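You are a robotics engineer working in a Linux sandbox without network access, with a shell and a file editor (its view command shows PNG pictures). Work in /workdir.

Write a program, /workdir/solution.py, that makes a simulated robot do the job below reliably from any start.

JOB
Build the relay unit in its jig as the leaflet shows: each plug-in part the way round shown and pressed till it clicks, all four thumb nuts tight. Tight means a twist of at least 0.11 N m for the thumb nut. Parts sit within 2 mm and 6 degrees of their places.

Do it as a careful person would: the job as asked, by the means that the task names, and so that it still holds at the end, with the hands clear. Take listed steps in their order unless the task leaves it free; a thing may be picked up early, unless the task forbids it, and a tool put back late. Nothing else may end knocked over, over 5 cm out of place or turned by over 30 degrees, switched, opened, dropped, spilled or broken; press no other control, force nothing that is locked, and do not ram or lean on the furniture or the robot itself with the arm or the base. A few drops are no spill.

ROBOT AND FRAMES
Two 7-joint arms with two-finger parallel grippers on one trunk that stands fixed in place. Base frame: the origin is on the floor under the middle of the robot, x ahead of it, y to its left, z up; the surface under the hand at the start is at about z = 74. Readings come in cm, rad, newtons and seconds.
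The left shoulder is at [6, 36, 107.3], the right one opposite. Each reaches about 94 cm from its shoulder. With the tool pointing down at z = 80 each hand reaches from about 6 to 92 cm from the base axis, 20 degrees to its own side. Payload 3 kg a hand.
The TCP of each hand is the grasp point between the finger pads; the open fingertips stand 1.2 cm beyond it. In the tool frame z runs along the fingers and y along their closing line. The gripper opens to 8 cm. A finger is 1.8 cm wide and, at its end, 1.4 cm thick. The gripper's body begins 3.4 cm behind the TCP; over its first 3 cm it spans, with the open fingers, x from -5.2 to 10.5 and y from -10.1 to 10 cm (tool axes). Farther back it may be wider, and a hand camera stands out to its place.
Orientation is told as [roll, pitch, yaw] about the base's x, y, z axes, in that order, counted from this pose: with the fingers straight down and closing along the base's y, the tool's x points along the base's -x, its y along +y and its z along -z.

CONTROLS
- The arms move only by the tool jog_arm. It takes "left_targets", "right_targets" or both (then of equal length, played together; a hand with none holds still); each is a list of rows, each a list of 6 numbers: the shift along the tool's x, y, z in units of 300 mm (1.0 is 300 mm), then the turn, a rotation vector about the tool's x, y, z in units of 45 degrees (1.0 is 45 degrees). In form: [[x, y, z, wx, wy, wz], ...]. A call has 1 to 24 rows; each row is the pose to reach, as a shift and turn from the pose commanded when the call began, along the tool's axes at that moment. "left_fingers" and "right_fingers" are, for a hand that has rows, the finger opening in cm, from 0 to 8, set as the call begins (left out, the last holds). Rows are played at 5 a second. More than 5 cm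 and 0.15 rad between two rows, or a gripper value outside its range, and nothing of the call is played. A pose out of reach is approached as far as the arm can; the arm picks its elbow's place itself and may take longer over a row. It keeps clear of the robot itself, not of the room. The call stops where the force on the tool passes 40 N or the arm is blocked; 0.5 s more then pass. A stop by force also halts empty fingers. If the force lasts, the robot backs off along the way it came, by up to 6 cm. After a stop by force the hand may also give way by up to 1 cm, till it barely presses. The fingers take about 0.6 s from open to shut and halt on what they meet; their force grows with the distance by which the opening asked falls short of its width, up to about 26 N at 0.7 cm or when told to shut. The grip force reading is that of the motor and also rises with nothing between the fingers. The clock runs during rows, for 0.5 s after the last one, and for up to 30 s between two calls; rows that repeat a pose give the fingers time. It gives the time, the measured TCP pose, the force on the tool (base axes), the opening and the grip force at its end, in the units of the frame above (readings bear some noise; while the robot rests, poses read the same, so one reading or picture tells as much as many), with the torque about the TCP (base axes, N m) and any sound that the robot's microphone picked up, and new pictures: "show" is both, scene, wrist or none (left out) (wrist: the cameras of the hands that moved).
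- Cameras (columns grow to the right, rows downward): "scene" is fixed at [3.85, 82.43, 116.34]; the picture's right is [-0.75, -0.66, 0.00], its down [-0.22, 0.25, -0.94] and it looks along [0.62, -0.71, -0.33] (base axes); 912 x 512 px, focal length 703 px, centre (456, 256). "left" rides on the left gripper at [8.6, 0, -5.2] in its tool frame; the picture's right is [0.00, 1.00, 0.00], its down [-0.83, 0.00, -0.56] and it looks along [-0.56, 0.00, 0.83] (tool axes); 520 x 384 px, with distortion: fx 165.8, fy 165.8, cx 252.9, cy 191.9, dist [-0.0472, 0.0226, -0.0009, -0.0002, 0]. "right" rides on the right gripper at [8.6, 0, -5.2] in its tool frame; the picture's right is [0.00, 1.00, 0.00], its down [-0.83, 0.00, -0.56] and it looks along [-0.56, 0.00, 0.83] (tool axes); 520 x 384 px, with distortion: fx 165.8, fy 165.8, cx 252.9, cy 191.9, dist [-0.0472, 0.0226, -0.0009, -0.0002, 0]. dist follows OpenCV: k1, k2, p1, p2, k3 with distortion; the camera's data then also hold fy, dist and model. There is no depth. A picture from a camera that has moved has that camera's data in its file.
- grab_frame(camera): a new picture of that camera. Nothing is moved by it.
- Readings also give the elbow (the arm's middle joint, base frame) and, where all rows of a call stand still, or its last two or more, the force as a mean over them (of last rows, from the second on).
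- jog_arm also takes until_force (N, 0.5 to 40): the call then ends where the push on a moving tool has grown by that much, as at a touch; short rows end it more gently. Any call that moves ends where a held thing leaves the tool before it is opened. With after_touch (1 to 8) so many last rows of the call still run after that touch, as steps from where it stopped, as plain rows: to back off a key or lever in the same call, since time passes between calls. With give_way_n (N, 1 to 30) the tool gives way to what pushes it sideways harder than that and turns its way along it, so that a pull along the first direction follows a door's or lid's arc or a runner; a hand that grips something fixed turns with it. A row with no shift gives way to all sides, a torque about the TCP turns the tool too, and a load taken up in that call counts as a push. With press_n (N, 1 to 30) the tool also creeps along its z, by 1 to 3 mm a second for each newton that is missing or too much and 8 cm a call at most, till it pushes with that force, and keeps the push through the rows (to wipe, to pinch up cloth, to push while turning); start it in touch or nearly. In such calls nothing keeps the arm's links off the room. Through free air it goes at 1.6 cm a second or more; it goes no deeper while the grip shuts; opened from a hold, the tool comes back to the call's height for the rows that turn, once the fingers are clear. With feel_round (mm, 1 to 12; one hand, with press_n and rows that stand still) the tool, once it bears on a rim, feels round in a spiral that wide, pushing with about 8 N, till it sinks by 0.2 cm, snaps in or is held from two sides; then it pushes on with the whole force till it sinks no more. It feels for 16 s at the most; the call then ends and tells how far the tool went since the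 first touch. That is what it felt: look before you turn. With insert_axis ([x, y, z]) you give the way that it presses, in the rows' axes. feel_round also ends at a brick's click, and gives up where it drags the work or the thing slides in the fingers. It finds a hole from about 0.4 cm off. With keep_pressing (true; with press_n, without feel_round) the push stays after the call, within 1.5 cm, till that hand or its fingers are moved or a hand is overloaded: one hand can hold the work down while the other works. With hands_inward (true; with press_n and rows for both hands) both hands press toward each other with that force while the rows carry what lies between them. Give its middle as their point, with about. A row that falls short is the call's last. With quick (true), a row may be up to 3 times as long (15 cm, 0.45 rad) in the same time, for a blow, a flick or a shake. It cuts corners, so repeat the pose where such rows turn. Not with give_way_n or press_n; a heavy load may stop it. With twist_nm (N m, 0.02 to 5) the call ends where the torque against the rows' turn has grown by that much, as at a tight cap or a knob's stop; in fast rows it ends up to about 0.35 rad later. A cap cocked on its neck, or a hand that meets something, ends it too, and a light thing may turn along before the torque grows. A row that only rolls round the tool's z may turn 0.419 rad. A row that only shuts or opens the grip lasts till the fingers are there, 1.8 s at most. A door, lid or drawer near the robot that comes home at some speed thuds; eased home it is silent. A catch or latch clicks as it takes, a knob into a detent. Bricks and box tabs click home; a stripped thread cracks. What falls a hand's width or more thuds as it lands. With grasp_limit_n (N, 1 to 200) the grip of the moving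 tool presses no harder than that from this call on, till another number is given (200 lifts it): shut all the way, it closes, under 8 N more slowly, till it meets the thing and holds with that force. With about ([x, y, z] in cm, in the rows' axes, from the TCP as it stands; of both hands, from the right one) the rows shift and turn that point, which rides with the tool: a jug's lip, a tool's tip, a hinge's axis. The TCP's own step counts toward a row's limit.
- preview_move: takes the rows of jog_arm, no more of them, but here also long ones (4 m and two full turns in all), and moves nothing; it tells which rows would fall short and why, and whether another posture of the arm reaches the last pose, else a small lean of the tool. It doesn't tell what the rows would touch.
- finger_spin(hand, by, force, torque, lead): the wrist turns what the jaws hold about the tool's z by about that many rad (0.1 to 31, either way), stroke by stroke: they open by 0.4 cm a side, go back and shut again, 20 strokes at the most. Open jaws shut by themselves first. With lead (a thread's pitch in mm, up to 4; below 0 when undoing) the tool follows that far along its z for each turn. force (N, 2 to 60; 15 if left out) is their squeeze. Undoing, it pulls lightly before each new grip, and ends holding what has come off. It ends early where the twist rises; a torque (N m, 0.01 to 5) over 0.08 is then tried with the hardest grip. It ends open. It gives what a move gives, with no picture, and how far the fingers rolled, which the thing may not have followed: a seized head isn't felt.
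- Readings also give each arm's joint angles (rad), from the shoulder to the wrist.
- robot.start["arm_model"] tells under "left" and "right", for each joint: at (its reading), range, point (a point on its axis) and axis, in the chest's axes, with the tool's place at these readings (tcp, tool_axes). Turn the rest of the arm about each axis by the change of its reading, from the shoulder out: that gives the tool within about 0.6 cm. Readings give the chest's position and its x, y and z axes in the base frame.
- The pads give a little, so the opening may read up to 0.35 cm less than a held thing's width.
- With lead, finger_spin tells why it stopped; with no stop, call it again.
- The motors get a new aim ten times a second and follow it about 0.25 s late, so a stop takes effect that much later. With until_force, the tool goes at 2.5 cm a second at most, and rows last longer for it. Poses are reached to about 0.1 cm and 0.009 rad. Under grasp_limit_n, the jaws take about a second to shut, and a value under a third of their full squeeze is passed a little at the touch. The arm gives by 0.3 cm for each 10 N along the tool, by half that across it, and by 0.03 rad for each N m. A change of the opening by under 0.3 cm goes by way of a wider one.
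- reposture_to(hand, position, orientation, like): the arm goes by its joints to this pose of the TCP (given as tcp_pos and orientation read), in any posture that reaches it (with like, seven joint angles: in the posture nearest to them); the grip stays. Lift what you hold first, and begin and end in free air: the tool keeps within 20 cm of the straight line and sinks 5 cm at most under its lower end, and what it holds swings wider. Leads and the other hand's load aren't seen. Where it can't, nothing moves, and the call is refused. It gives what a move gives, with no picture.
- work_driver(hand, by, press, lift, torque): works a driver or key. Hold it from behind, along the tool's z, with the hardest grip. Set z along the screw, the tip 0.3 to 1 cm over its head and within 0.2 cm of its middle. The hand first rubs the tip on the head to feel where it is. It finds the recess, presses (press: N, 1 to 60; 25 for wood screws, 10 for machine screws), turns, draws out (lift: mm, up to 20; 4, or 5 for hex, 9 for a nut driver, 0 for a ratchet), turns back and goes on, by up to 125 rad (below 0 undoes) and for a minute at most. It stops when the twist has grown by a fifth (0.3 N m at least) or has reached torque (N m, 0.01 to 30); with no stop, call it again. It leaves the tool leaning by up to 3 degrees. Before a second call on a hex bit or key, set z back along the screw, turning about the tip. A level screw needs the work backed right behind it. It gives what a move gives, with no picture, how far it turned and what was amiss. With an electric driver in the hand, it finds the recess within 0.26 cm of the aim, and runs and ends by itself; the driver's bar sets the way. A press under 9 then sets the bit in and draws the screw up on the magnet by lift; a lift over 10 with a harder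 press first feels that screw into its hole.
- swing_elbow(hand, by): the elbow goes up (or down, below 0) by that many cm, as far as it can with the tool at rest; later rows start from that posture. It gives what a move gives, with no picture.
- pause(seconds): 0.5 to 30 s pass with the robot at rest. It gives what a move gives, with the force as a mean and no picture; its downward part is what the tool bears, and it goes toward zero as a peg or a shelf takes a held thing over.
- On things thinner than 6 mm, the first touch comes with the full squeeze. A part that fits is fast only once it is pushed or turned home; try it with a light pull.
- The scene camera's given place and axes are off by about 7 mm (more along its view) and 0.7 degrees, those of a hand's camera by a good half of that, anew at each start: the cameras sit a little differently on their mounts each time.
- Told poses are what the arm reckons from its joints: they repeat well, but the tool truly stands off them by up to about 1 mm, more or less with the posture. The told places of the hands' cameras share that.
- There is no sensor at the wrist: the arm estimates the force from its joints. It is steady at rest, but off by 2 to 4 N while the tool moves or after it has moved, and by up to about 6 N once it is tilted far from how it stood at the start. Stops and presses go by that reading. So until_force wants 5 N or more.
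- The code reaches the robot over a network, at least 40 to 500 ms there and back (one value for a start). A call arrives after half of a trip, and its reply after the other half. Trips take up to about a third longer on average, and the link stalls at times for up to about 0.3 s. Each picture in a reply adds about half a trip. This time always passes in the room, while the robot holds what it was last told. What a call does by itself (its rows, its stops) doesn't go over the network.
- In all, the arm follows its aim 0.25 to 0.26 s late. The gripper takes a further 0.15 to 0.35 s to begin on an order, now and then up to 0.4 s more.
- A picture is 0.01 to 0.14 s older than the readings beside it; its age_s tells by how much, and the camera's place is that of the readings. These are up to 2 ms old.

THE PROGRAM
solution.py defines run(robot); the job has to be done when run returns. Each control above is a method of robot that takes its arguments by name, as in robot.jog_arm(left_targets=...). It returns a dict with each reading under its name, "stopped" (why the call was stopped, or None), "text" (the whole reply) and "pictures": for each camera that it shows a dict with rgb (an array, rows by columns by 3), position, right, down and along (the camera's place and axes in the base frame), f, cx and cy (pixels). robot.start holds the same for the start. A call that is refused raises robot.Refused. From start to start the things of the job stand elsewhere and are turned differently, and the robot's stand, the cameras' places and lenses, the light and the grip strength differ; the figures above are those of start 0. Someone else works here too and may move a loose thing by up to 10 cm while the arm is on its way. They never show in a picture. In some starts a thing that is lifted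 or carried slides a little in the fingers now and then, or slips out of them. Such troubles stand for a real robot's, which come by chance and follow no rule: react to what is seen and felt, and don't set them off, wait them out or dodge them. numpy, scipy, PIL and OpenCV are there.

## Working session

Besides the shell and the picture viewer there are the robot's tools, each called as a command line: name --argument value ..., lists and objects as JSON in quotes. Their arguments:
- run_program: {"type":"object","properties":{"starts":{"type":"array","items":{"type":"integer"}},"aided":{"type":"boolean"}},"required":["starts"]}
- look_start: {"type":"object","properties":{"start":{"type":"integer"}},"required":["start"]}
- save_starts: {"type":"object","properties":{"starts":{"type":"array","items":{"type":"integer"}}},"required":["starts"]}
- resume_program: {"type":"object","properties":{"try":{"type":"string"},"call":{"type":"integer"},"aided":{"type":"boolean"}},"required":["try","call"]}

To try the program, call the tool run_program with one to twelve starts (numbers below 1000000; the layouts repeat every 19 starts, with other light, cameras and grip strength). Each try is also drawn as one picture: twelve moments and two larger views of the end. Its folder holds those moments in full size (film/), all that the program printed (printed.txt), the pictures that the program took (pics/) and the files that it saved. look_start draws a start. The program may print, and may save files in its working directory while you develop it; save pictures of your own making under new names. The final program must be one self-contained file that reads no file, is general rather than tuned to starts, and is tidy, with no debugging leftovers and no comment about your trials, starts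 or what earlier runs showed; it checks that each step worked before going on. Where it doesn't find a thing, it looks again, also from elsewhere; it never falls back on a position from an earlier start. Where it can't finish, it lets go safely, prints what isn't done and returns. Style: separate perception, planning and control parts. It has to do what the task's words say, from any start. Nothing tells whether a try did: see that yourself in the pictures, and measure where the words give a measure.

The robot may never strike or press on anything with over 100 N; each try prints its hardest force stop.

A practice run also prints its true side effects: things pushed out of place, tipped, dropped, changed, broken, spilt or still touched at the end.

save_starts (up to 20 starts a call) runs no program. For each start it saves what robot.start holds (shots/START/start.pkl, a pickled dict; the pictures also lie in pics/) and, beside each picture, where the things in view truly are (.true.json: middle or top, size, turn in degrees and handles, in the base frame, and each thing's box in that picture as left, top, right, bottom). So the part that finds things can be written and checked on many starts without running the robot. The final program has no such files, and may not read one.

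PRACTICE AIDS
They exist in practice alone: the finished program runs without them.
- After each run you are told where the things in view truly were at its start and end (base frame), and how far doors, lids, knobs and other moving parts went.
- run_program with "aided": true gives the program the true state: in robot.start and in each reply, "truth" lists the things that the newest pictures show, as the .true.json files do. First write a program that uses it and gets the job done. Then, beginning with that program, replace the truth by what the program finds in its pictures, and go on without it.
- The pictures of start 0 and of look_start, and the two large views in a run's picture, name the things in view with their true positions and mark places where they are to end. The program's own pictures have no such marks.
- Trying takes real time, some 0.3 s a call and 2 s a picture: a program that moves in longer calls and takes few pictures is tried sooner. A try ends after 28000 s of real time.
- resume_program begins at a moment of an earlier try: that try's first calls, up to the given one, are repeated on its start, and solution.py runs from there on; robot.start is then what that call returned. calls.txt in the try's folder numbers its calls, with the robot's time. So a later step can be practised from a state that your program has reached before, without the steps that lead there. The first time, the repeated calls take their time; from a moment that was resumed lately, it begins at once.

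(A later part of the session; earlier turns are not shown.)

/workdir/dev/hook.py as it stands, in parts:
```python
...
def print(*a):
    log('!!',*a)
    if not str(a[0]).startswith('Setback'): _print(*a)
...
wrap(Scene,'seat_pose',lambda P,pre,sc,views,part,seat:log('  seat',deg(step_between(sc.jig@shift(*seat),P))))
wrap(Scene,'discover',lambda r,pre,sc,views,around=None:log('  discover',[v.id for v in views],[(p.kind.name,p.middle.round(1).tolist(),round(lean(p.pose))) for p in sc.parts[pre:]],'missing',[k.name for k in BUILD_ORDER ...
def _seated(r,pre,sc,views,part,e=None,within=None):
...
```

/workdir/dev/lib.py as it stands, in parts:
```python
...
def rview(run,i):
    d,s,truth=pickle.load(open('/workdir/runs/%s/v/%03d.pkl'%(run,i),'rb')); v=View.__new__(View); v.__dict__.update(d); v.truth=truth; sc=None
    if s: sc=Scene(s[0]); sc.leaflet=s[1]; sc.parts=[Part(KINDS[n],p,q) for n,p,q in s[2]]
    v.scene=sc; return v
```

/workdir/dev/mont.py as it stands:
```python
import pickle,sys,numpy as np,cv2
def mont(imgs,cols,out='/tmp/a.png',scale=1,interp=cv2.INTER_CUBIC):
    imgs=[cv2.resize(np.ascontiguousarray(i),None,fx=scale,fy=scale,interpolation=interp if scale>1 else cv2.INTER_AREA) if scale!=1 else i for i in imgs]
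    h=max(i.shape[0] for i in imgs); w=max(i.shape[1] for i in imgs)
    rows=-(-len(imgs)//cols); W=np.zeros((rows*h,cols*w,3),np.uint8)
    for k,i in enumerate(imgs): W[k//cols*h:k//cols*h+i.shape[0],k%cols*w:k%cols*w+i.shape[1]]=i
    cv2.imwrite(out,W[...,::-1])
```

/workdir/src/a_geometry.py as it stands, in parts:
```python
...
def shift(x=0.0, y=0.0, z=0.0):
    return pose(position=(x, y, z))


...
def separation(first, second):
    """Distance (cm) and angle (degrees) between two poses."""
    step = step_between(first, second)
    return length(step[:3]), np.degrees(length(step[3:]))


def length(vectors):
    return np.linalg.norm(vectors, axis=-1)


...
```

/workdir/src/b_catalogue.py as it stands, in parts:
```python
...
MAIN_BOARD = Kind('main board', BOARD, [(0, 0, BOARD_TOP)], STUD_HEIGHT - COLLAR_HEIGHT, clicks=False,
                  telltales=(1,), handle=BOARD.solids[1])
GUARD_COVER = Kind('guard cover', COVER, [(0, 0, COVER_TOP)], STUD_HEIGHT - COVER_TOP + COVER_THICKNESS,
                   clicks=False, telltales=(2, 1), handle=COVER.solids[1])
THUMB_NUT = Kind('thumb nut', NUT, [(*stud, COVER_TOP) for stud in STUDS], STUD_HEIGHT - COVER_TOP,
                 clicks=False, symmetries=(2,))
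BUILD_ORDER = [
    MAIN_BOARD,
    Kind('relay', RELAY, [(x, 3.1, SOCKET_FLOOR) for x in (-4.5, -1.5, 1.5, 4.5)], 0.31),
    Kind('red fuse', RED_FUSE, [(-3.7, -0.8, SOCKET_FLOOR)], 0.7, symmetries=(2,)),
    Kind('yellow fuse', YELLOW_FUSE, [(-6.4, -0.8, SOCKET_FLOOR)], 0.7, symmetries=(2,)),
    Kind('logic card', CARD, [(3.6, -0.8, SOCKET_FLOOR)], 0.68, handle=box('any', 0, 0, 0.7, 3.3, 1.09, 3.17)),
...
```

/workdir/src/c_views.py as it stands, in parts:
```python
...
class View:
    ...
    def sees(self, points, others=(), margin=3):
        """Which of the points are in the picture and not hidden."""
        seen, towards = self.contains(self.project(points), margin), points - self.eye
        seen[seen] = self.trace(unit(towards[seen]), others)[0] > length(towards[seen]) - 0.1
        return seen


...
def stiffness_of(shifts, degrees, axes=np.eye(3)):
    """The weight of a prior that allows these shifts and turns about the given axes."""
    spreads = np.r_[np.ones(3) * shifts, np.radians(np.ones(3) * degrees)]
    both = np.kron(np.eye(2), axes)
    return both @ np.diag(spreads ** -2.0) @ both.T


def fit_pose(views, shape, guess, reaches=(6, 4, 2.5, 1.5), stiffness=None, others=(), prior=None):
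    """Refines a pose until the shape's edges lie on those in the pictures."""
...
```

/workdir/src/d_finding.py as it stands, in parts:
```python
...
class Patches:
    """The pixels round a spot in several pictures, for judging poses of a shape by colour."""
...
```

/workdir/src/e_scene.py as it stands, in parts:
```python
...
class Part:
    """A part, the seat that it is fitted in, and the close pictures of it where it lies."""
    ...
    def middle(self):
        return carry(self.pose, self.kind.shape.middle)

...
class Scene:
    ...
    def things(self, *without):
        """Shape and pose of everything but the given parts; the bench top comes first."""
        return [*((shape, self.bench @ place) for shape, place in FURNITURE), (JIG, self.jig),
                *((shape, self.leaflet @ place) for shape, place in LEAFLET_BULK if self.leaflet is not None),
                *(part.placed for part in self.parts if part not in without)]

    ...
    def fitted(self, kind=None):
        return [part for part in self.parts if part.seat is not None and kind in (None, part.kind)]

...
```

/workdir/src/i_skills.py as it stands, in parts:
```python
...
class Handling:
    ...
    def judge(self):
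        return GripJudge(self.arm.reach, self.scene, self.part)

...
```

```bash
cd /workdir; cat src/c_views.py | sed -n 120,252p; cat src/h_control.py
```

```text
    solids: np.ndarray
    is_outline: np.ndarray


def visible_edges(view, shape, place, others):
    """Edge points in sight: place, pixel, normal in the picture, solid, colours to either side."""
    eye = carry(inverse(place), view.eye)
    local, tangents, solids = shape.edges(eye)
    points = carry(place, local)
    pixels = view.project(points)
    along = view.project(carry(place, local + 0.01 * tangents)) - pixels
    ranges = length(local - eye)
    keep = view.contains(pixels) & (length(along) * ranges > 0.003 * view.focal[0])
    keep[keep] = shape.cast(eye, unit(local[keep] - eye))[0] > ranges[keep] - 0.06
    if not keep.any():
        return None
    points, pixels, solids, ranges = points[keep], pixels[keep], solids[keep], ranges[keep]
    normals = unit(along[keep])[:, ::-1] * [1, -1]
    own, codes = colour_codes(shape)[solids], []
    keep, is_bordered = own != COLOURS.index('mark'), False
    for side in (-1, 1):
        beside = shape.cast(eye, view.rays(pixels + side * normals) @ place[:3, :3])[1]
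        free, behind = view.trace(view.rays(pixels + 2 * side * normals), others)
        codes.append(np.where((beside < 0) & (behind == own) & (own < len(HUES)), own, colour_codes(shape)[beside]))
        keep, is_bordered = keep & (free > ranges - 0.4), is_bordered | (beside == solids)
    keep &= is_bordered
    return [each[keep] for each in (points, pixels, normals, solids, np.stack(codes, 1))] if keep.any() else None


def match_edges(view, shape, place, reach, others=()):
    """Looks across each visible edge of the shape, up to reach pixels, for the picture's edge."""
    edges = visible_edges(view, shape, place, others)
    if edges is None:
        return None
    points, pixels, normals, solids, codes = edges
    offsets = np.arange(-np.ceil(reach) - 2, np.ceil(reach) + 2.1, 0.5)
    lines = pixels[:, None] + offsets[:, None] * normals[:, None]
    aside = normals[:, None, ::-1] * [1, -1]
    profiles = sum(view.sample(lines + k * aside) for k in (-1.2, -0.4, 0.4, 1.2)) / 4
    contrast = length(profiles[:, 5:-3] + profiles[:, 6:-2] - profiles[:, 3:-5] - profiles[:, 2:-6]) / 3
    offsets = offsets[4:-4]

    alike, rows = likeness(profiles), np.arange(len(points))
    first, second = alike[rows, :, codes[:, 0]], alike[rows, :, codes[:, 1]]
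    is_dark = np.isin(codes, (BLACK, DARK))
    is_outline = (codes[:, 0] != codes[:, 1]) & ~is_dark.all(1)
    change = first[:, :-8] - first[:, 8:] + second[:, 8:] - second[:, :-8]
    inner, outer = profiles[:, :-8].sum(2), profiles[:, 8:].sum(2)
    change += 3 * (inner - outer) / (inner + outer + 30) * np.diff(1.0 * is_dark)
    fitting = np.where(is_outline[:, None], np.clip(0.2 + change, 0.03, 1),
                       0.02 + first[:, :-8] * first[:, 8:])
    merit = contrast / (contrast + 8) * fitting
    merit[:, [0, -1]] = 0
    merit[:, 1:-1] *= (contrast[:, 1:-1] >= contrast[:, :-2]) & (contrast[:, 1:-1] > contrast[:, 2:])
    best = np.clip((merit * np.exp(-(offsets / reach) ** 2)).argmax(1), 1, len(offsets) - 2)
    before, peak, after = (contrast[rows, best + k] for k in (-1, 0, 1))
    fine = np.clip(0.25 * (after - before) / np.maximum(2 * peak - before - after, 1e-6), -0.25, 0.25)
    slopes = np.stack([((view.project(points + 0.01 * axis) - pixels) * normals).sum(1) / 0.01
                       for axis in (X, Y, Z)], 1)
    weights = merit[rows, best] * ramp(peak, 1.0, 3.0) * np.where(is_outline, 1, 0.4)
    return EdgeMatches(points, slopes, offsets[best] + fine, weights, solids, is_outline)


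def leverage(matches, frame):
    """Pixels by which the matched points move for a small step of a frame that carries them."""
    slopes = matches.slopes @ frame[:3, :3]
    return np.c_[slopes, np.cross(carry(inverse(frame), matches.points), slopes)]


def robust_solve(jacobian, offsets, weights, stiffness, pull, scale):
    """Least squares that ignores outliers; stiffness draws the unknowns towards pull."""
    step = np.zeros(len(pull))
    for width in (2 * scale, scale, scale, scale):
        trust = weights / (1 + ((offsets - jacobian @ step) / width) ** 2) ** 2 / max(scale, 0.7) ** 2
        information = jacobian.T @ (jacobian * trust[:, None]) + stiffness
        step = np.linalg.solve(information, jacobian.T @ (trust * offsets) + stiffness @ pull)
    return step, information


@dataclass
class Fit:
    """A pose found from edges, the share of outline that the pictures bear out, and its spread."""
    pose: np.ndarray
    support: float = 0.0
    covariance: np.ndarray = field(default_factory=lambda: np.eye(6))


def stiffness_of(shifts, degrees, axes=np.eye(3)):
    """The weight of a prior that allows these shifts and turns about the given axes."""
    spreads = np.r_[np.ones(3) * shifts, np.radians(np.ones(3) * degrees)]
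    both = np.kron(np.eye(2), axes)
    return both @ np.diag(spreads ** -2.0) @ both.T


def fit_pose(views, shape, guess, reaches=(6, 4, 2.5, 1.5), stiffness=None, others=(), prior=None):
    """Refines a pose until the shape's edges lie on those in the pictures."""
    place, prior = guess, guess if prior is None else prior
    full = np.eye(6 + 3 * len(views)) / 0.02 ** 2
    full[:6, :6] = stiffness_of(1.0, 20) if stiffness is None else stiffness
    for reach in reaches:
        found = [(k, match_edges(view, shape, place, reach, others)) for k, view in enumerate(views)]
        found = [(k, matches) for k, matches in found if matches is not None]
        if not found:
            return Fit(guess)
        jacobian = np.vstack([np.c_[leverage(matches, place), np.kron(np.eye(len(views))[k], matches.slopes)]
                              for k, matches in found])
        offsets, weights, is_outline = (np.concatenate([getattr(matches, name) for _, matches in found])
                                        for name in ('offsets', 'weights', 'is_outline'))
        pull = np.r_[step_between(place, prior), np.zeros(3 * len(views))]
        step, information = robust_solve(jacobian, offsets, weights, full, pull, 0.5 * reach)
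        place = place @ from_step(step[:6])
    borne_out = ramp(weights, 0.02, 0.15) * ramp(abs(offsets - jacobian @ step), 1.2, 0.5)
    support = borne_out[is_outline].sum() / max(is_outline.sum(), 8)
    return Fit(place, support, np.linalg.inv(information)[:6, :6])


def calibrate(views, jig):
    """Finds how a camera truly sits on its hand, and the jig's pose, from views all round the jig."""
    mount, count = np.eye(4), len(views)
    stiffness = block_diag(stiffness_of(2, 10), stiffness_of(0.5, 0.5), *[stiffness_of(0.03, 0.08)] * count)
    for reach in (10, 7, 5, 3, 2, 1.5, 1.5):
        found = [(k, match_edges(view, JIG, jig, reach)) for k, view in enumerate(views)]
        found = [(k, matches, -leverage(matches, views[k].pose)) for k, matches in found if matches]
        jacobian = np.vstack([np.c_[leverage(matches, jig), of_camera, np.kron(np.eye(count)[k], of_camera)]
                              for k, matches, of_camera in found])
        offsets, weights = (np.concatenate([getattr(matches, name) for _, matches, _ in found])
                            for name in ('offsets', 'weights'))
        pull = np.r_[np.zeros(6), step_between(mount, np.eye(4)), np.zeros(6 * count)]
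        step, _ = robust_solve(jacobian, offsets, weights, stiffness, pull, 0.5 * reach)
        jig, mount = jig @ from_step(step[:6]), mount @ from_step(step[6:12])
        for view in views:
            view.pose = view.told @ mount
    return mount, jig


# =============================================================================================
# Control
# =============================================================================================

ROW_UNITS = np.array([30, 30, 30, np.pi / 4, np.pi / 4, np.pi / 4])
MOST_ROWS = 24
USUAL_JOINTS = [-0.5, -0.3, 0.0, 2.5, 0.0, 0.9, -0.5]
TIGHT_TORQUE, MOST_TORQUE, THREAD_LEAD = 0.15, 0.32, 0.8


class Setback(Exception):
    """A step did not go as planned; it may be tried again after a fresh look."""


class NoWay(Setback):
    """An arm can't get to where it was sent."""


class DeadEnd(Setback):
    """A setback that another try is unlikely to mend."""


class Link:
    """The calls to the robot, its newest readings, and how often it heard a catch snap shut or pop open."""

    def __init__(self, robot):
        self.robot, self.readings, self.snaps, self.pops = robot, dict(robot.start), 0, 0

    def call(self, control, **arguments):
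        try:
            reply = getattr(self.robot, control)(**arguments)
        except self.robot.Refused as refusal:
            raise Setback(f'{control} was refused: {refusal}') from refusal
        self.readings.update(reply)
        heard = ' '.join(line for line in reply['text'].splitlines() if line.startswith('heard'))
        self.snaps, self.pops = self.snaps + heard.count('snap'), self.pops + heard.count('pop')
        return reply


class Arm:
    """Moves one hand to poses in the base frame. Its bias makes it agree with the other arm."""

    def __init__(self, link, side):
        self.link, self.side = link, side
        self.reach, self.bias = Reach(side, link.readings), np.zeros(3)
        self.aim = self.tool

    def reading(self, name):
        return np.array(self.link.readings[f'{self.side}_{name}'])

    @property
    def tool(self):
        rotation = Rotation.from_euler('xyz', self.reading('orientation')).as_matrix()
        return pose(rotation, self.reading('tcp_pos') + self.bias) @ DOWN

    @property
    def opening(self):
        return float(self.reading('gripper_width'))

    def add_bias(self, offset):
        self.bias, self.aim = self.bias + offset, shift(*offset) @ self.aim

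    def play(self, poses, opening=None, **options):
        """One call through the poses; keeps track of the pose that the robot is commanded to."""
        rows = [(step_between(self.aim, each) / ROW_UNITS).tolist() for each in poses]
        if opening is not None:
            options[f'{self.side}_fingers'] = float(np.clip(opening, 0, 8))
        reply = self.link.call('jog_arm', **{f'{self.side}_targets': rows}, **options)
        miss = step_between(poses[-1], self.tool)
        if reply['stopped'] or 'press_n' in options or length(miss[:3]) > 0.5 or length(miss[3:]) > 0.03:
            self.aim = self.tool
        else:
            drift = min(1.0, 0.25 + separation(self.aim, poses[-1])[0] / 25)
            self.aim = poses[-1] @ from_step(miss * np.repeat([drift, 0.3], 3))
        return reply

    def follow(self, poses, opening=None, settle=1):
        """Moves through the poses, and raises if the hand doesn't get there."""
        poses = [*poses, *[poses[-1]] * settle]
        for first in range(0, len(poses), MOST_ROWS):
            batch = poses[first:first + MOST_ROWS]
            reply = self.play(batch, opening)
            distance, angle = separation(self.tool, batch[-1])
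            if reply['stopped']:
                raise (DeadEnd if 'force' in reply['stopped'] else Setback)(reply['stopped'].split(';')[0])
            if distance > 0.9 or angle > 3:
                raise NoWay(f'the {self.side} hand fell short')

    def line(self, goal, stride):
        step = step_between(self.aim, goal)
        count = int(np.ceil(max(length(step[:3]) / stride, length(step[3:]) / 0.1, 1)))
        return [self.aim @ from_step(step * (k + 1) / count) for k in range(count)]

    def move(self, goal, stride=1.5, opening=None, settle=1):
        self.follow(self.line(goal, stride), opening, settle)

    def travel(self, corners, stride, opening=None):
        """Follows a route, setting off and arriving gently."""
        steps = [corners[0], *along_path(corners, stride, 0.13)]
        if len(steps) > 2:
            steps = [steps[0], 0.6 * steps[0] + 0.4 * steps[1], *steps[1:-1],
                     0.4 * steps[-2] + 0.6 * steps[-1], steps[-1]]
        self.follow([from_coordinates(values) for values in steps[1:] or steps], opening, settle=2)

    def can_travel(self, corners):
        """Asks the robot whether the arm, from its present posture, can follow a route."""
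        steps, rows = along_path(corners, 2, 0.08) or corners, [np.zeros(6)]
        for index in np.unique(np.linspace(0, len(steps) - 1, MOST_ROWS).round().astype(int)):
            step = step_between(self.aim, from_coordinates(steps[index]))
            long_way = np.r_[step[:3], step[3:] - 2 * np.pi * unit(step[3:])]
            rows.append(min((step, long_way), key=lambda row: length(row - rows[-1])))
        reply = self.link.call('preview_move', **{f'{self.side}_targets': (rows[1:] / ROW_UNITS).tolist()})
        return 'fall short' not in reply['text']

    def is_contorted(self):
        return abs(self.reading('joint angles')[[2, 4]]).max() > 0.7

    def raise_elbow(self):
        self.link.call('swing_elbow', hand=self.side, by=20)
        self.aim = self.tool

    def unwind_to(self, tool):
        """Goes to a pose by the joints, into the usual posture with the elbow up."""
        orientation = Rotation.from_matrix((tool @ DOWN)[:3, :3]).as_euler('xyz')
        self.link.call('reposture_to', hand=self.side, position=(tool[:3, 3] - self.bias).tolist(),
                       orientation=orientation.tolist(), like=USUAL_JOINTS)
        self.aim = self.tool

    def swing_to(self, goal):
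        """Goes straight to a pose through air that is known to be free."""
        self.travel([self.reach.coordinates(tool) for tool in (self.aim, goal)], 4.5)

    def set_fingers(self, opening):
        self.play([self.aim], opening)

    def feel(self, goal, force, stride=0.3):
        """Moves towards a pose till something pushes back; tells whether something did."""
        poses = self.line(goal, stride)
        return any(self.play(poses[first:first + MOST_ROWS], until_force=force)['stopped']
                   for first in range(0, len(poses), MOST_ROWS))

    def feel_round(self, force):
        """Presses down and feels round for the hole under what the hand holds."""
        self.play([self.aim] * 3, press_n=force, feel_round=4, insert_axis=(-self.aim[2, :3]).tolist())

    def spin(self, angle, torque, force=22):
        """Turns a nut on by up to so many rad, and rolls the open hand back; tells whether it met the torque."""
        facing = self.aim[:3, :3]
        reply = self.link.call('finger_spin', hand=self.side, by=angle, force=force, torque=torque, lead=THREAD_LEAD)
        self.aim = self.tool
        self.move(pose(facing, self.aim[:3, 3]))
        return 'torque' in (reply['stopped'] or '')


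class Camera:
    """Takes pictures with one hand's camera."""

    def __init__(self, arm):
        self.arm, self.mount, self.offsets, self.gains = arm, np.eye(4), [], np.ones(3, np.float32)

    def look(self, scene=None):
        arm = self.arm
        picture = arm.link.call('grab_frame', camera=arm.side)['pictures'][arm.side]
        self.offsets.append(picture['position'] + arm.bias - (arm.tool @ HAND_CAMERA)[:3, 3])
        view = View(picture, arm.side, arm.opening, np.mean(self.offsets, 0) - arm.bias, self.mount)
        if scene:
            view.gains = self.gains = mat_gains(view, scene.bench, scene.things(), self.gains)
        return view
```

```bash
cd /workdir; python3 - <<'E'
import sys; sys.path.insert(0,'dev')
from mont import mont
import cv2
d='runs/038_start76/pics/'
mont([cv2.imread(d+f'{n}_left.png')[::-1,::-1,::-1] for n in (520,528,530,536,539,542)],3)
E
sed -n 520,545p runs/038_start76/calls.txt | tr '\n' ';'
```

```text
520 919.5 s preview_move;521 924.9 s jog_arm;522 925.0 s grab_frame;523 925.3 s preview_move;524 928.9 s jog_arm;525 929.1 s grab_frame;526 929.4 s preview_move;527 933.8 s jog_arm;528 933.9 s grab_frame;529 936.6 s preview_move;530 942.1 s jog_arm;531 943.1 s jog_arm;532 943.4 s preview_move;533 948.9 s jog_arm;534 949.7 s jog_arm;535 949.9 s grab_frame;536 950.1 s preview_move;537 953.0 s jog_arm;538 953.1 s grab_frame;539 953.5 s preview_move;540 958.8 s jog_arm;541 958.9 s grab_frame;542 963.7 s preview_move;543 969.1 s jog_arm;544 971.2 s jog_arm;545 971.3 s grab_frame;
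```

View /tmp/a.png

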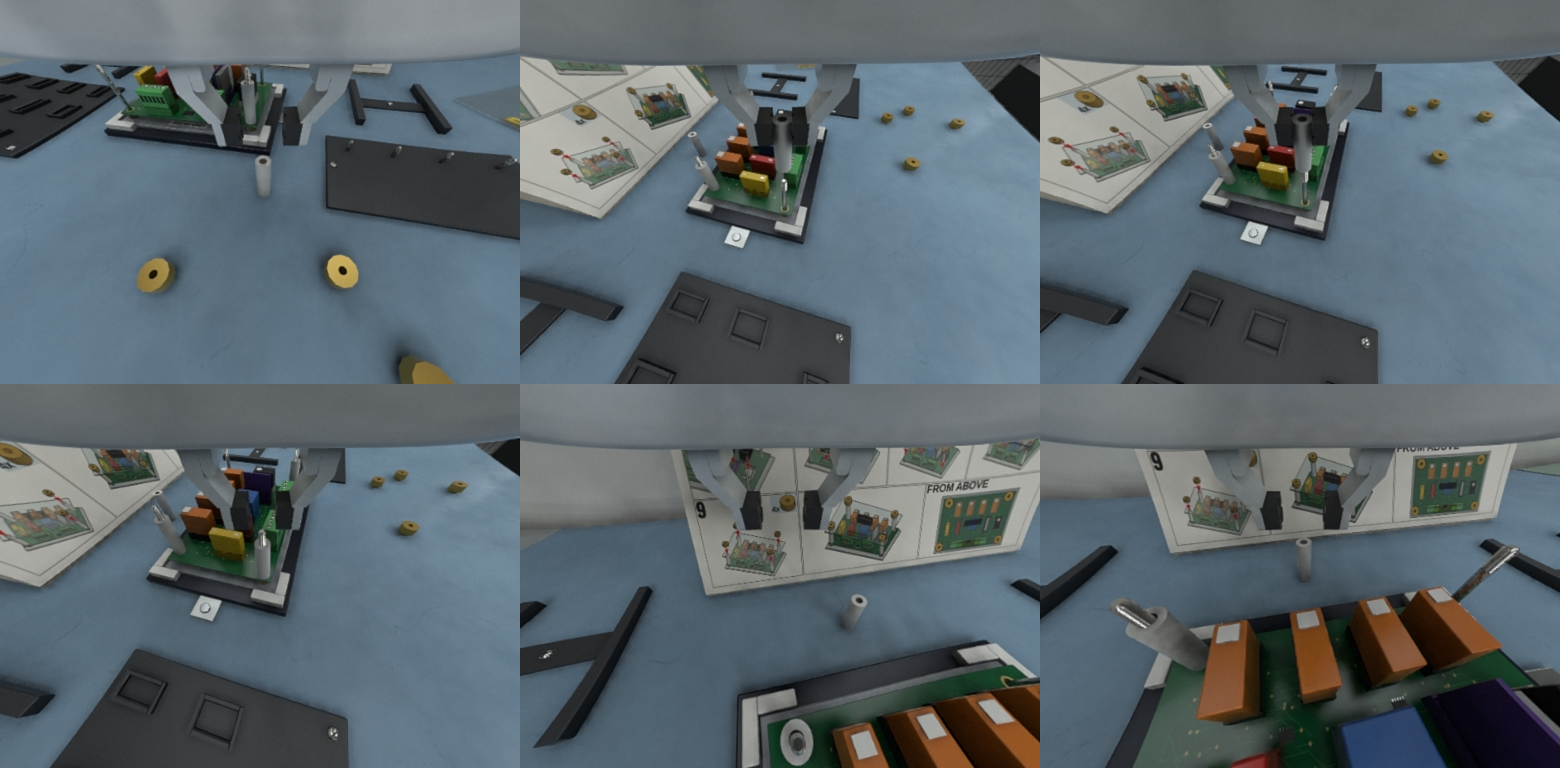

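```bash
cd /workdir; python3 - <<'E'
import sys,glob,os; sys.path.insert(0,'dev')
from mont import mont
import cv2
d='runs/038_start76/pics/'
F=sorted(glob.glob(d+'*.png'),key=lambda f:int(os.path.basename(f).split('_')[0]))
F=[f for f in F if int(os.path.basename(f).split('_')[0])>542][:6]; print(F)
mont([cv2.imread(f)[::-1,::-1,::-1] for f in F],3)
E
sed -n 545,575p runs/038_start76/calls.txt | tr '\n' ';'
```

```text
['runs/038_start76/pics/549_left.png', 'runs/038_start76/pics/551_left.png', 'runs/038_start76/pics/561_right.png', 'runs/038_start76/pics/564_right.png', 'runs/038_start76/pics/567_right.png', 'runs/038_start76/pics/572_left.png']
545 971.3 s grab_frame;546 971.6 s preview_move;547 975.2 s jog_arm;548 975.4 s grab_frame;549 975.7 s preview_move;550 981.0 s jog_arm;551 981.1 s grab_frame;552 983.5 s preview_move;553 989.0 s jog_arm;554 990.8 s jog_arm;555 991.1 s preview_move;556 995.9 s jog_arm;557 996.0 s grab_frame;558 996.3 s preview_move;559 999.9 s jog_arm;560 1000.1 s grab_frame;561 1000.3 s preview_move;562 1004.4 s jog_arm;563 1004.5 s grab_frame;564 1006.9 s preview_move;565 1012.3 s jog_arm;566 1017.3 s reposture_to;567 1017.6 s preview_move;568 1023.1 s jog_arm;569 1023.9 s jog_arm;570 1024.0 s grab_frame;571 1024.3 s preview_move;572 1027.2 s jog_arm;573 1027.3 s grab_frame;574 1027.6 s preview_move;575 1032.9 s jog_arm;
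```

View /tmp/a.png

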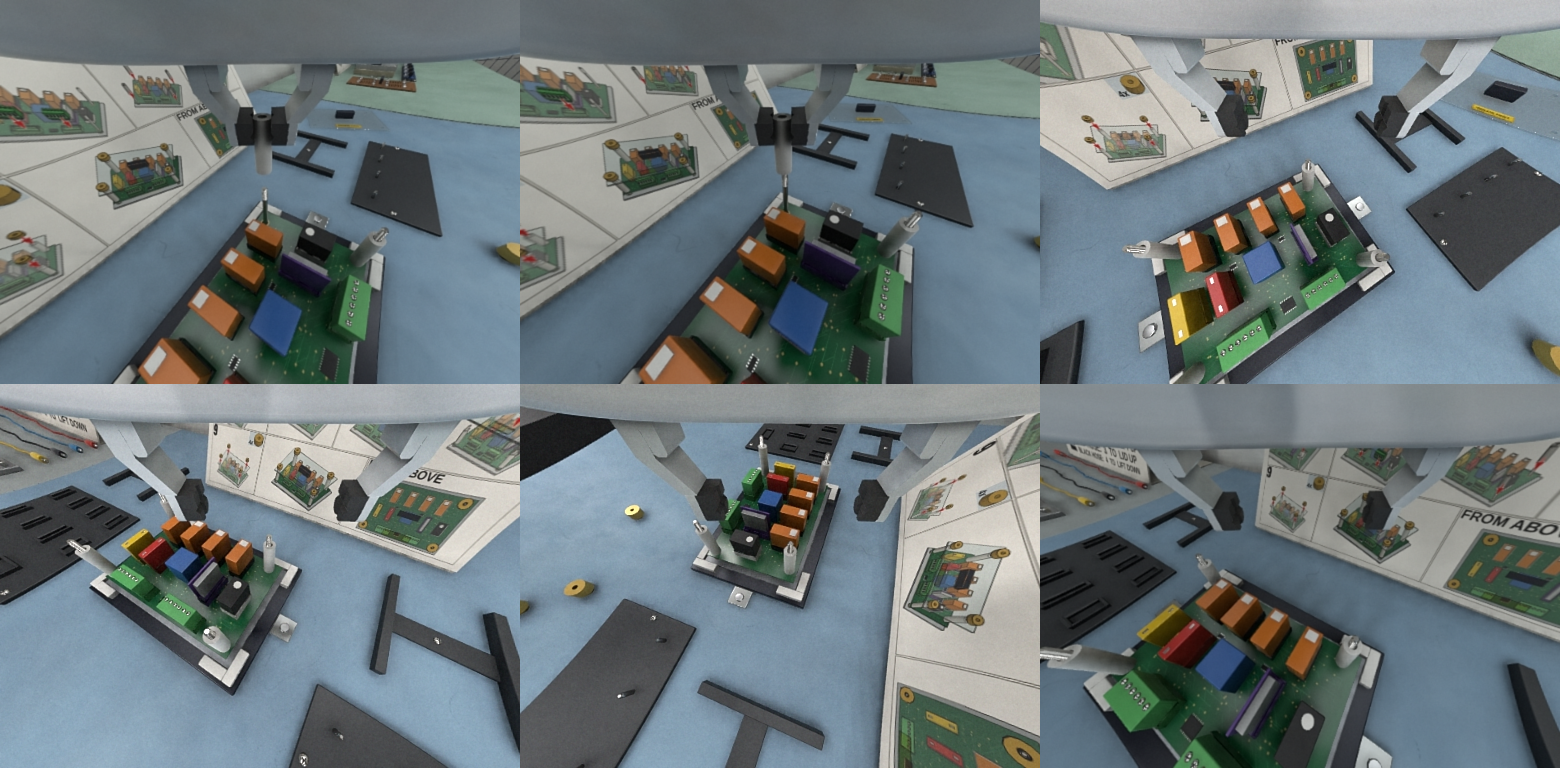

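```bash
cd /workdir; cat > dev/t_seats.py <<'E'
from lib import *
import collections
R=collections.defaultdict(list)
for d in sorted(glob.glob('/workdir/runs/0[123]*_start*/v')):
    run=d.split('/')[-2]
    if run[:3] not in ('019','020','026','028','036'): continue
    log=open(d+'/../log.txt').read().splitlines()
    groups=[eval(l[l.find('['):l.find(']')+1]) for l in log if l.startswith('  discover')]
    groups=[g for g in groups if len(g)==3]
    n=0
    for g in groups:
        try: vs=[rview(run,i) for i in g]
        except Exception as e: break
        sc=vs[-1].scene
        if not sc.fitted(MAIN_BOARD): continue
        for v in vs: v.__dict__.pop('likeness',None)
        for kind in BUILD_ORDER:
            if kind.is_plate or (kind is THUMB_NUT)!=bool(sc.fitted(GUARD_COVER)): continue
            for seat in kind.seats:
                part=next((p for p in sc.fitted(kind) if tuple(p.seat[:2])==seat[:2]),None); there=part is not None
                part=part or Part(kind,sc.jig@shift(*seat)); others=sc.things(part)
                if sum(length(v.eye-part.middle)<24 and v.sees(part.middle[None]+[0,0,kind.shape.high[2]/2+1.2],others).all() for v in vs)<2: continue
                f=fit_pose(vs,*part.placed,(5,3,2,1.5),stiffness_of(.15,2),others)
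                s=Patches(vs,part.middle,kind.shape.radius+.8,others).judge(kind.shape,f.pose,f.support)
                ok=np.less(separation(f.pose,part.pose),(.25,5)).all()
                R[kind.name,there].append((f.support*ok,s.quality*ok,f.support))
        n+=1
        if n>=6: break
for k in sorted(R):
    a=np.array(R[k]); print(k,len(a),'support',np.percentile(a[:,0],[0,5,50,95,100]).round(2),'quality',np.percentile(a[:,1],[0,5,50,95,100]).round(2),'raw max %.2f'%a[:,2].max())
E
cd dev; time timeout 550 python3 t_seats.py
```

```text
('logic card', False) 29 support [0.   0.   0.14 0.48 0.49] quality [-0.89 -0.78 -0.48 -0.    0.  ] raw max 0.55
('logic card', True) 4 support [0.71 0.72 0.78 0.82 0.83] quality [0.7  0.7  0.76 0.82 0.83] raw max 0.83
('power converter', False) 22 support [0.   0.   0.23 0.35 0.36] quality [-1.22 -1.19 -0.91  0.11  0.16] raw max 0.42
('power converter', True) 10 support [0.71 0.74 0.82 0.94 0.95] quality [0.71 0.74 0.82 0.94 0.95] raw max 0.95
('red fuse', False) 19 support [0.   0.07 0.4  0.51 0.52] quality [-0.97 -0.94 -0.37  0.01  0.06] raw max 0.57
('red fuse', True) 20 support [0.66 0.78 0.85 0.92 0.93] quality [0.66 0.78 0.85 0.92 0.93] raw max 0.93
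('relay', False) 29 support [0.   0.   0.3  0.46 0.48] quality [-1.18 -1.17 -0.97  0.    0.36] raw max 0.92
('relay', True) 101 support [0.05 0.72 0.84 0.91 0.93] quality [-1.09  0.72  0.84  0.91  0.93] raw max 0.93
('spacer', False) 117 support [0.   0.   0.27 0.38 0.43] quality [-0.86 -0.72 -0.53  0.    0.  ] raw max 0.49
('spacer', True) 5 support [0.69 0.7  0.8  0.84 0.85] quality [0.54 0.56 0.8  0.84 0.85] raw max 0.85
('terminal plug', False) 71 support [0.   0.04 0.44 0.71 0.84] quality [-1.09 -1.03  0.38  0.66  0.82] raw max 0.84
('terminal plug', True) 9 support [0.53 0.55 0.65 0.88 0.89] quality [0.53 0.55 0.65 0.88 0.89] raw max 0.89
('thumb nut', False) 14 support [0.11 0.12 0.17 0.24 0.25] quality [-1.14 -1.13 -1.08 -1.   -0.98] raw max 0.25
('thumb nut', True) 4 support [0.   0.   0.48 0.97 0.97] quality [0.   0.   0.48 0.97 0.97] raw max 0.97
('yellow fuse', False) 15 support [0.07 0.07 0.41 0.53 0.56] quality [-1.04 -1.01 -0.47 -0.02  0.01] raw max 0.56
('yellow fuse', True) 25 support [0.79 0.8  0.86 0.92 0.94] quality [0.79 0.8  0.86 0.92 0.94] raw max 0.94
real	0m42.592s
user	0m41.984s
sys	0m0.390s
```

```bash
cd /workdir; cat src/g_grips.py
```

```text
FINGERTIP, RELEASE_SLACK = 1.2, 0.4
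# Fingers that let go spring this much wider for a moment, and can knock a part out of its catch.
RELEASE_SWING = 1.5
# Places of the fingertips on a handle: how deep they reach, and how far beside its middle.
FEW_PLACES = tuple(itertools.product((1.5, 1.2, 0.9, 0.75, 0.6, 0.4), (0, -0.4, 0.4, -0.8, 0.8, -1.2, 1.2)))
ALL_PLACES = tuple(itertools.product(np.arange(30, -16, -1) / 20, np.arange(-8, 9) / 5))
MOST_MISHAPS = 3
NOWHERE = np.inf, None, None
PAD_POINTS = np.array([(x, 0, 0.33 + z) for x in spread(0.8, 0.2) for z in spread(0.87, 0.1)])


@dataclass(eq=False)
class Grip:
    """A way to hold a part: the tool's pose in the part's frame, and how deep the fingers reach."""
    tool: np.ndarray
    width: float
    depth: float
    cost: float
    is_square: bool = True


@dataclass
class Transfer:
    """A plan to take a part to its seat or, with no seat, to a spot where it is easier to grip."""
    side: str
    part: Part
    grip: Grip
    goal: np.ndarray
    cost: float
    seat: tuple = None


def grip_yaws(kind):
    return range(0, 360, 15 if kind.is_round else 90)


@functools.lru_cache(None)
def grips(kind, yaw, pitch, places=FEW_PLACES):
    """The ways to hold a part's handle from one direction, the firmest first."""
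    if kind.is_round and yaw:
        return [replace(grip, tool=turn(Z, yaw) @ grip.tool) for grip in grips(kind, 0, pitch, places)]
    half = kind.handle.half[[1, 0, 2] if yaw % 180 == 90 else [0, 1, 2]]
    handle, facing, result = shift(*kind.handle.centre) @ turn(Z, yaw), turn(Y, pitch) @ DOWN, []
    surface = (half / np.maximum(abs(facing[:3, 2]), 1e-6)).min()
    for depth, aside in places:
        local = facing @ shift(aside, 0, depth - surface - FINGERTIP)
        pad = abs(carry(local, PAD_POINTS))
        contact = np.mean((pad < half).all(1) * (4 * (pad[:, 0] < 0.2) if kind.is_round else 1))
        off_axis = aside and (kind.is_plate or kind.is_round and abs(np.cos(np.radians(pitch))) > 0.8)
        if contact > 0.06 and depth <= 2 * surface + 0.01 and not off_axis:
            result.append(Grip(handle @ local, 2 * half[1], max(depth, 0.4), 0.8 / contact + abs(aside)))
    if kind.is_plate:
        plate = Bulk([(Shape([solid for solid in kind.shape.solids if solid is not kind.handle], 50), shift())])
        result = [grip for grip in result if finger_bulk(round(grip.width + 1.4, 1)).gap(grip.tool, plate) > 0.18]
    return sorted(result, key=lambda grip: grip.cost)


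def rough_grips(part, reach):
    """Grips of any sort, also askew or off centre, that can fetch a part from a tight or far place."""
    kind, cell = part.kind, 0.2
    body = Bulk([(Shape([kind.handle], 50) if kind.is_plate else kind.shape, shift())])
    points = np.array(list(itertools.product(*(np.linspace(low, high, int((high - low) / 0.14) + 2)
                                               for low, high in zip(body.low, body.high)))))
    points = carry(part.pose, points[body.distances(points).min(0) < 0.01])
    square = heading(min(part.pose[:3, 2::-1].T, key=lambda axis: round(abs(axis[2]), 1)))
    for yaw, pitch in itertools.product(range(0, 360, 15), range(-56, 57, 8)):
        frame = shift(*points.mean(0)) @ turn(Z, square + yaw) @ turn(Y, pitch) @ DOWN
        local = carry(inverse(frame), points)
        places = itertools.product((1.5, 1.1, 0.8, 0.55), (0, -0.6, 0.6, -1.2, 1.2, -1.8, 1.8))
        for depth, aside in places if reach.posture(frame @ shift(z=-2)).is_feasible() else ():
            tip = local[:, 2].min() + depth
            band = local[(abs(local[:, 0] - aside) < 0.95) & (local[:, 2] < tip)]
            contact = len(np.unique(np.floor(band[:, ::2] / cell) @ (1, 100))) * cell ** 2 / 3.5
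            for sweep in () if contact < 0.18 else (0,) if aside else (0, -1, 1, -2, 2):
                low, high = band[:, 1].min(), band[:, 1].max()
                tool = frame @ shift(aside, (low + high) / 2 + sweep, tip - FINGERTIP)
                cost = 0.8 / contact + abs(aside) + 2 * abs(sweep) + abs(pitch) / 15 + abs(wrapped(4 * yaw)) / 40
                if high - low + 2 * abs(sweep) < 7.5:
                    yield Grip(inverse(part.pose) @ tool, high - low + 2 * abs(sweep), depth, cost, False)


def clears_level(tool, opening, level):
    """Whether the whole hand stays above a level."""
    return ((HAND_BULK.points @ tool[2, :3]).min() + tool[2, 3] > level + 0.4
            and (finger_bulk(round(opening, 1)).points @ tool[2, :3]).min() + tool[2, 3] > level + 0.12)


def on_level(kind, place):
    """The pose, turned like place, in which a part touches the level z = 0 over the origin."""
    rotation = pose(place[:3, :3])
    x, y, _ = carry(rotation, kind.shape.middle)
    return shift(-x, -y, -Bulk([(kind.shape, rotation)]).low[2]) @ rotation


@functools.lru_cache(None)
def turning_grips(kind, upwards):
    """The grips that can turn a part that lies with this axis upwards a quarter towards upright.

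    The hand leans one way to take the part and the other way to set it down. Each grip comes with
    the part's pose at the set-down; a nut, too flat for the whole quarter, tips the rest by itself.
    """
    on_head, result = upwards[2] < 0, []
    yaws = [yaw for yaw in grip_yaws(kind) if abs(turn(Z, yaw)[:3, 1] @ upwards) < 0.1 and yaw % 30 == 0]
    for yaw, sign in itertools.product(yaws, SIDES):
        def tilted(degrees):
            return on_level(kind, turn(Y, -sign * (degrees + 90 * on_head)) @ turn(Z, -yaw))

        lying, options = tilted(90), []
        for short, pitch in itertools.product((0, 8, 16) if kind is THUMB_NUT else (0,), range(30, 61, 3)):
            rest = tilted(short)
            workable = (grip for grip in grips(kind, yaw, sign * (pitch + 90 * on_head), ALL_PLACES)
                        if all(clears_level(place @ grip.tool, grip.width, 0) for place in (lying, rest)))
            options += [(replace(grip, cost=grip.cost + short / 8 + abs(pitch - 45) / 20), rest)
                        for grip in itertools.islice(workable, int(lying[2, :3] @ upwards > 0.9))]
        result += sorted(options, key=lambda option: option[0].cost)[:3]
    return [(grip, rest) for grip, rest in result if all(grip.cost < other.cost + 3 for other, _ in result)]


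def lift_for(scene, part):
    """How far to lift a part when it is taken; one among the studs has to come right off them."""
    low = Bulk([part.placed]).low[2]
    is_over_jig = (abs(carry(inverse(scene.jig), part.middle)[:2]) < JIG.high[:2]).all()
    return max(scene.jig[2, 3] + STUD_HEIGHT + 0.7 - low, 2) if is_over_jig else 3.5


def remembering(function):
    """Keeps a function's results for the poses, its first argument, that it has been asked about."""
    results = {}

    def remembered(place, *more):
        key = (*place.round(3).ravel(), *more)
        if key not in results:
            results[key] = function(place, *more)
        return results[key]
    return remembered


class GripJudge:
    """Tells how awkward poses of one hand are among the things; inf where it lacks room or reach."""

    def __init__(self, reach, scene, *without, is_choosy=False):
        self.reach, self.scene, self.clearance = reach, scene, Clearance(reach, scene.things(*without))
        self.latched, self.knock_cost = [Bulk([part.placed]) for part in scene.latched()], np.inf if is_choosy else 6

    def arm_cost(self, tool, slack=0.0):
        room = np.inf
        for each in (tool, tool @ shift(z=-3.5), shift(z=4) @ tool):
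            room = min(room, self.clearance.of_arm(each, 1.2))
            if room < 0.25 - slack:
                return np.inf
        near = 2 + lean(tool @ DOWN) / 5, 25
        mishaps = sum(weight for side, place, weight in self.scene.mishaps
                      if side == self.reach.side and np.less(separation(place, tool), near).all())
        strain = 2 * ramp(room, 1.2, 0.25) + self.reach.posture(tool).strain
        return strain + 3 * mishaps if mishaps < MOST_MISHAPS else np.inf

    def finger_room(self, tool, opening):
        if clears_level(tool, opening, self.scene.bench[2, 3] - 0.25) and self.reach.posture(tool).is_feasible():
            return min(self.clearance.of_fingers(tool @ shift(z=-back), opening, 0.6) for back in (0, 1.5))
        return -1.0

    def opening_for(self, tool, width):
        """The widest handy opening with which to come down round a part."""
        enough = min(self.finger_room(tool, width + 0.5) - 0.03, 0.25)
        slack = next((each for each in (1.4, 0.9) if self.finger_room(tool, width + each) > enough), 0.5)
        return min(width + slack, 8.0)

    def pick_cost(self, tool, width, slack=0.0):
        room = self.finger_room(tool, width + 0.5)
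        cost = self.arm_cost(tool, slack) + ramp(room, 0.35, 0.1) if room > 0.1 - slack else np.inf
        return cost + ramp(self.opening_for(tool, width) - width, 1.4, 0.5) if np.isfinite(cost) else cost

    def put_cost(self, tool, width, slack=0.0):
        room = self.finger_room(tool, width + RELEASE_SLACK)
        if room <= 0.08 - slack:
            return np.inf
        sprung = finger_bulk(round(width + RELEASE_SWING, 1))
        knocks = sum(self.knock_cost for bulk in self.latched if sprung.gap(tool, bulk, 0.1) < 0.05)
        return self.arm_cost(tool, slack) + ramp(room, 0.4, 0.1) + knocks


class TransferPlanner:
    """Works out how to take one part, and bring it to a seat or set it down somewhere else.

    A choosy planner seats it only with the hand about upright, and with no finger close to a latched part.
    """

    def __init__(self, reaches, scene, part, ignore=(), is_choosy=False):
        self.scene, self.part, self.kind, self.is_choosy = scene, part, part.kind, is_choosy
        self.judges = [GripJudge(reach, scene, part, *ignore, is_choosy=is_choosy) for reach in reaches]
        self.seat_cost, self.onward_cost = remembering(self.seat_cost), remembering(self.onward_cost)

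    def cheapest(self, choices, destination, limit, patience=6):
        """The best of each arm's first workable choices; each is a grip and more to find its destination."""
        best = None
        for judge in self.judges:
            workable, far_side = 0, ramp(-judge.reach.sign * self.part.middle[1], -10, 30)
            for grip, *more in sorted(choices(judge), key=lambda choice: choice[0].cost):
                if grip.cost + far_side >= limit or workable >= (patience if best else 5 * patience):
                    break
                cost = grip.cost + far_side + judge.pick_cost(self.part.pose @ grip.tool, grip.width)
                workable += np.isfinite(cost)
                extra, goal, seat = destination(judge, grip, *more) if cost < limit else NOWHERE
                if cost + extra < limit and self.has_way(judge, grip, goal, seat):
                    best = Transfer(judge.reach.side, self.part, grip, goal, cost + extra, seat)
                    limit = best.cost - 0.05
        return best

    def has_way(self, judge, grip, goal, seat):
        """Whether the arm can carry the part to its goal."""
        ends = [shift(z=rise) @ place @ grip.tool for rise, place in (
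            (lift_for(self.scene, self.part), self.part.pose), (2.5 + self.kind.entry * bool(seat), goal))]
        load = Bulk([(self.kind.shape, inverse(grip.tool))])
        return any(judge.clearance.routes(*ends, grip.width, load, self.scene.clutter_top))

    def seat_grips(self):
        most_lean = 0 if self.kind is THUMB_NUT else 40 if self.kind.is_plate else 10 if self.is_choosy else 20
        return sorted((replace(grip, cost=grip.cost + abs(pitch) / 5)
                       for pitch in range(-most_lean, most_lean + 1, 10) for yaw in grip_yaws(self.kind)
                       for grip in grips(self.kind, yaw, pitch)
                       if grip.cost < (2.6 if pitch or grip.depth < 1 else 3.4)),
                      key=lambda grip: grip.cost)

    def seat_cost(self, tool, judge, width):
        passed = ([tool @ turn(Z, roll) for roll in (-60, 60)] if self.kind is THUMB_NUT
                  else [shift(z=self.kind.entry) @ tool])
        cost = judge.put_cost(tool, width)
        return cost + sum(map(judge.arm_cost, passed)) / 2 if np.isfinite(cost) else cost

    def best_seat(self, judge, grip):
        spins = range(0, 360, 15 if self.kind.is_round else 180 if self.kind.symmetries else 360)
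        goals = [(self.scene.jig @ shift(*seat) @ turn(Z, spin), seat)
                 for seat in self.scene.open_seats(self.kind) for spin in spins]
        return min(((self.seat_cost(goal @ grip.tool, judge, grip.width), goal, seat) for goal, seat in goals),
                   key=lambda option: option[0])

    def seating_holds(self):
        """For each arm and each heading of the hand, the best grip with which it gets the part into a seat."""
        holds = {}
        for grip, judge in itertools.product(self.seat_grips, self.judges):
            key = judge, round(heading(grip.tool[:3, 1])) % 360
            if key[1] % 90 == 0 and key not in holds and np.isfinite(self.best_seat(judge, grip)[0]):
                holds[key] = judge, grip
        return list(holds.values())

    def turning_holds(self, judge, place):
        return [(grip, rest) for grip, rest in turning_grips(self.kind, upward_axis(place))
                if judge.reach.posture(place @ grip.tool).is_easy]

    def onward_cost(self, place):
        """How awkward it is to take the part from a pose for the next step towards its seat."""
        holds = self.seating_holds if lean(place) < 45 else [
            (judge, grip) for judge in self.judges for grip, _ in self.turning_holds(judge, place)]
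        holds = sorted(holds, key=lambda hold: hold[0].reach.posture(place @ hold[1].tool).strain)
        costs = (judge.pick_cost(place @ grip.tool, grip.width) for judge, grip in holds)
        return next(filter(np.isfinite, costs), np.inf)

    def free_spots(self):
        """Points on the bench in front of the jig that have room for the part, and how unhandy each is."""
        radius = self.kind.shape.radius
        places = np.array([(x, y, 0) for x in range(-39, 43, 3) for y in range(-31, -11, 3)], float)
        places = places[places[:, 1] - radius > BENCH_FRONT]
        spots = carry(self.scene.bench, places)
        room = Bulk(self.scene.things(self.part)[1:]).distances(spots + 0.3 * Z).min(0) - radius
        costs = length(places - (0, -19, 0)) / 12 + np.maximum(3 - room, 0)
        return [(spots[k], costs[k] - costs.min()) for k in np.argsort(costs) if room[k] > 0.3]

    def set_down(self, judge, grip, rest, for_good=False):
        """A free pose on the bench for the part, turned like rest but for its heading, and what it costs.

        Unless it is left there for good, the next step towards its seat must be possible from there.
        """
        rest, best, tried = turn(Z, -heading((rest @ grip.tool)[:3, 1])) @ rest, NOWHERE, 0
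        for (spot, cost), yaw in itertools.product(self.free_spots, range(0, 360, 30)):
            if cost > best[0] - 0.2 or tried > (250 if best is NOWHERE else 25):
                break
            goal = shift(*spot) @ turn(Z, yaw) @ rest
            posture = judge.reach.posture(goal @ grip.tool)
            if posture.is_easy and cost + posture.strain < best[0] - 0.2:
                cost += 0 if for_good else self.onward_cost(
                    shift(*spot) @ on_level(self.kind, usual_twin(self.kind, levelled(goal))))
                tried += np.isfinite(cost)
                cost += judge.put_cost(goal @ grip.tool, grip.width) if cost < best[0] else 0
                best = (cost, goal, None) if cost < best[0] else best
        return best

    def to_seat(self, limit):
        """The best transfer straight to an open seat, if one costs less than the limit."""
        choices = [(grip,) for grip in self.seat_grips if lean(self.part.pose) < 50]
        return self.cheapest(lambda judge: choices, self.best_seat, limit, len(choices))

    def to_upright(self, limit, for_good=False):
        """The best transfer that stands the part upright in the open; one on its head is laid on its side."""
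        kind, place = self.kind, self.part.pose

        def choices(judge):
            if upward_axis(place)[2] < 1:
                yield from self.turning_holds(judge, place)
            for yaw, pitch in itertools.product(grip_yaws(kind), range(-54, 55, 6)) if lean(place) < 60 else ():
                facing = place @ turn(Z, yaw) @ turn(Y, pitch)
                cost = (lean(facing) + abs(pitch)) / 30 + 6 * abs(facing[2, 1])
                yield from ((replace(grip, cost=grip.cost + cost), upright) for grip in grips(kind, yaw, pitch)
                            if lean(facing) < 62 and clears_level(upright @ grip.tool, grip.width, 0))

        upright = on_level(kind, shift())
        return self.cheapest(choices, functools.partial(self.set_down, for_good=for_good), limit)

    def to_open(self, limit, for_good=False):
        """The best transfer that lays the part in the open, on the side that it lies on."""
        rest = on_level(self.kind, levelled(self.part.pose))

        def choices(judge):
            return [(grip, rest) for grip in rough_grips(self.part, judge.reach)
                    if clears_level(rest @ grip.tool, grip.width, 0)]

        return self.cheapest(choices, functools.partial(self.set_down, for_good=for_good), limit)


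ONWARD = TransferPlanner.to_seat, TransferPlanner.to_upright, TransferPlanner.to_open
ASIDE = [functools.partial(method, for_good=True) for method in ONWARD[1:]]


def in_the_way(scene, part, place):
    """The loose parts that a part would meet between a pose and 6 cm above it."""
    bulk = Bulk([(part.kind.shape, shift())])
    return [other for other in scene.loose() if other is not part and length(other.middle - place[:3, 3]) < 24
            and any(bulk.gap(shift(z=rise) @ place, Bulk([other.placed]), 0.5) < -0.03
                    for rise in np.arange(0.5, 6, 0.35))]


def plan_transfer(scene, reaches, parts):
    """The next move towards fitting one of these loose parts, or None. It may move another part aside."""
    def first_possible(movers, methods, ignore=(), is_choosy=False):
        planners = [TransferPlanner(reaches, scene, part, ignore, is_choosy) for part in movers]
        for method in methods:
            best = None
            for planner in planners:
                if method not in ONWARD[1:] or planner.seating_holds:
                    best = method(planner, best.cost if best else np.inf) or best
            if best:
                return best
        return None

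    transfer = first_possible(parts, ONWARD, is_choosy=True) or first_possible(parts, ONWARD)
    if transfer:
        blocking = [other for place in (transfer.part.pose, transfer.goal)
                    for other in in_the_way(scene, transfer.part, place)]
        return first_possible(blocking, ASIDE) or transfer
    if not parts:
        return None
    places = [*(part.middle for part in parts), *carry(scene.jig, scene.open_seats(parts[0].kind))]
    near = {other: Bulk([other.placed]).distances(places).min() for other in scene.loose()}
    blocking = [other for other in sorted(near, key=near.get, reverse=True) if near[other] < 13]
    if not first_possible(parts, ONWARD, blocking):
        return None
    for other in list(blocking):
        if first_possible(parts, ONWARD, [each for each in blocking if each is not other]):
            blocking.remove(other)
    return first_possible(blocking, ASIDE)
```

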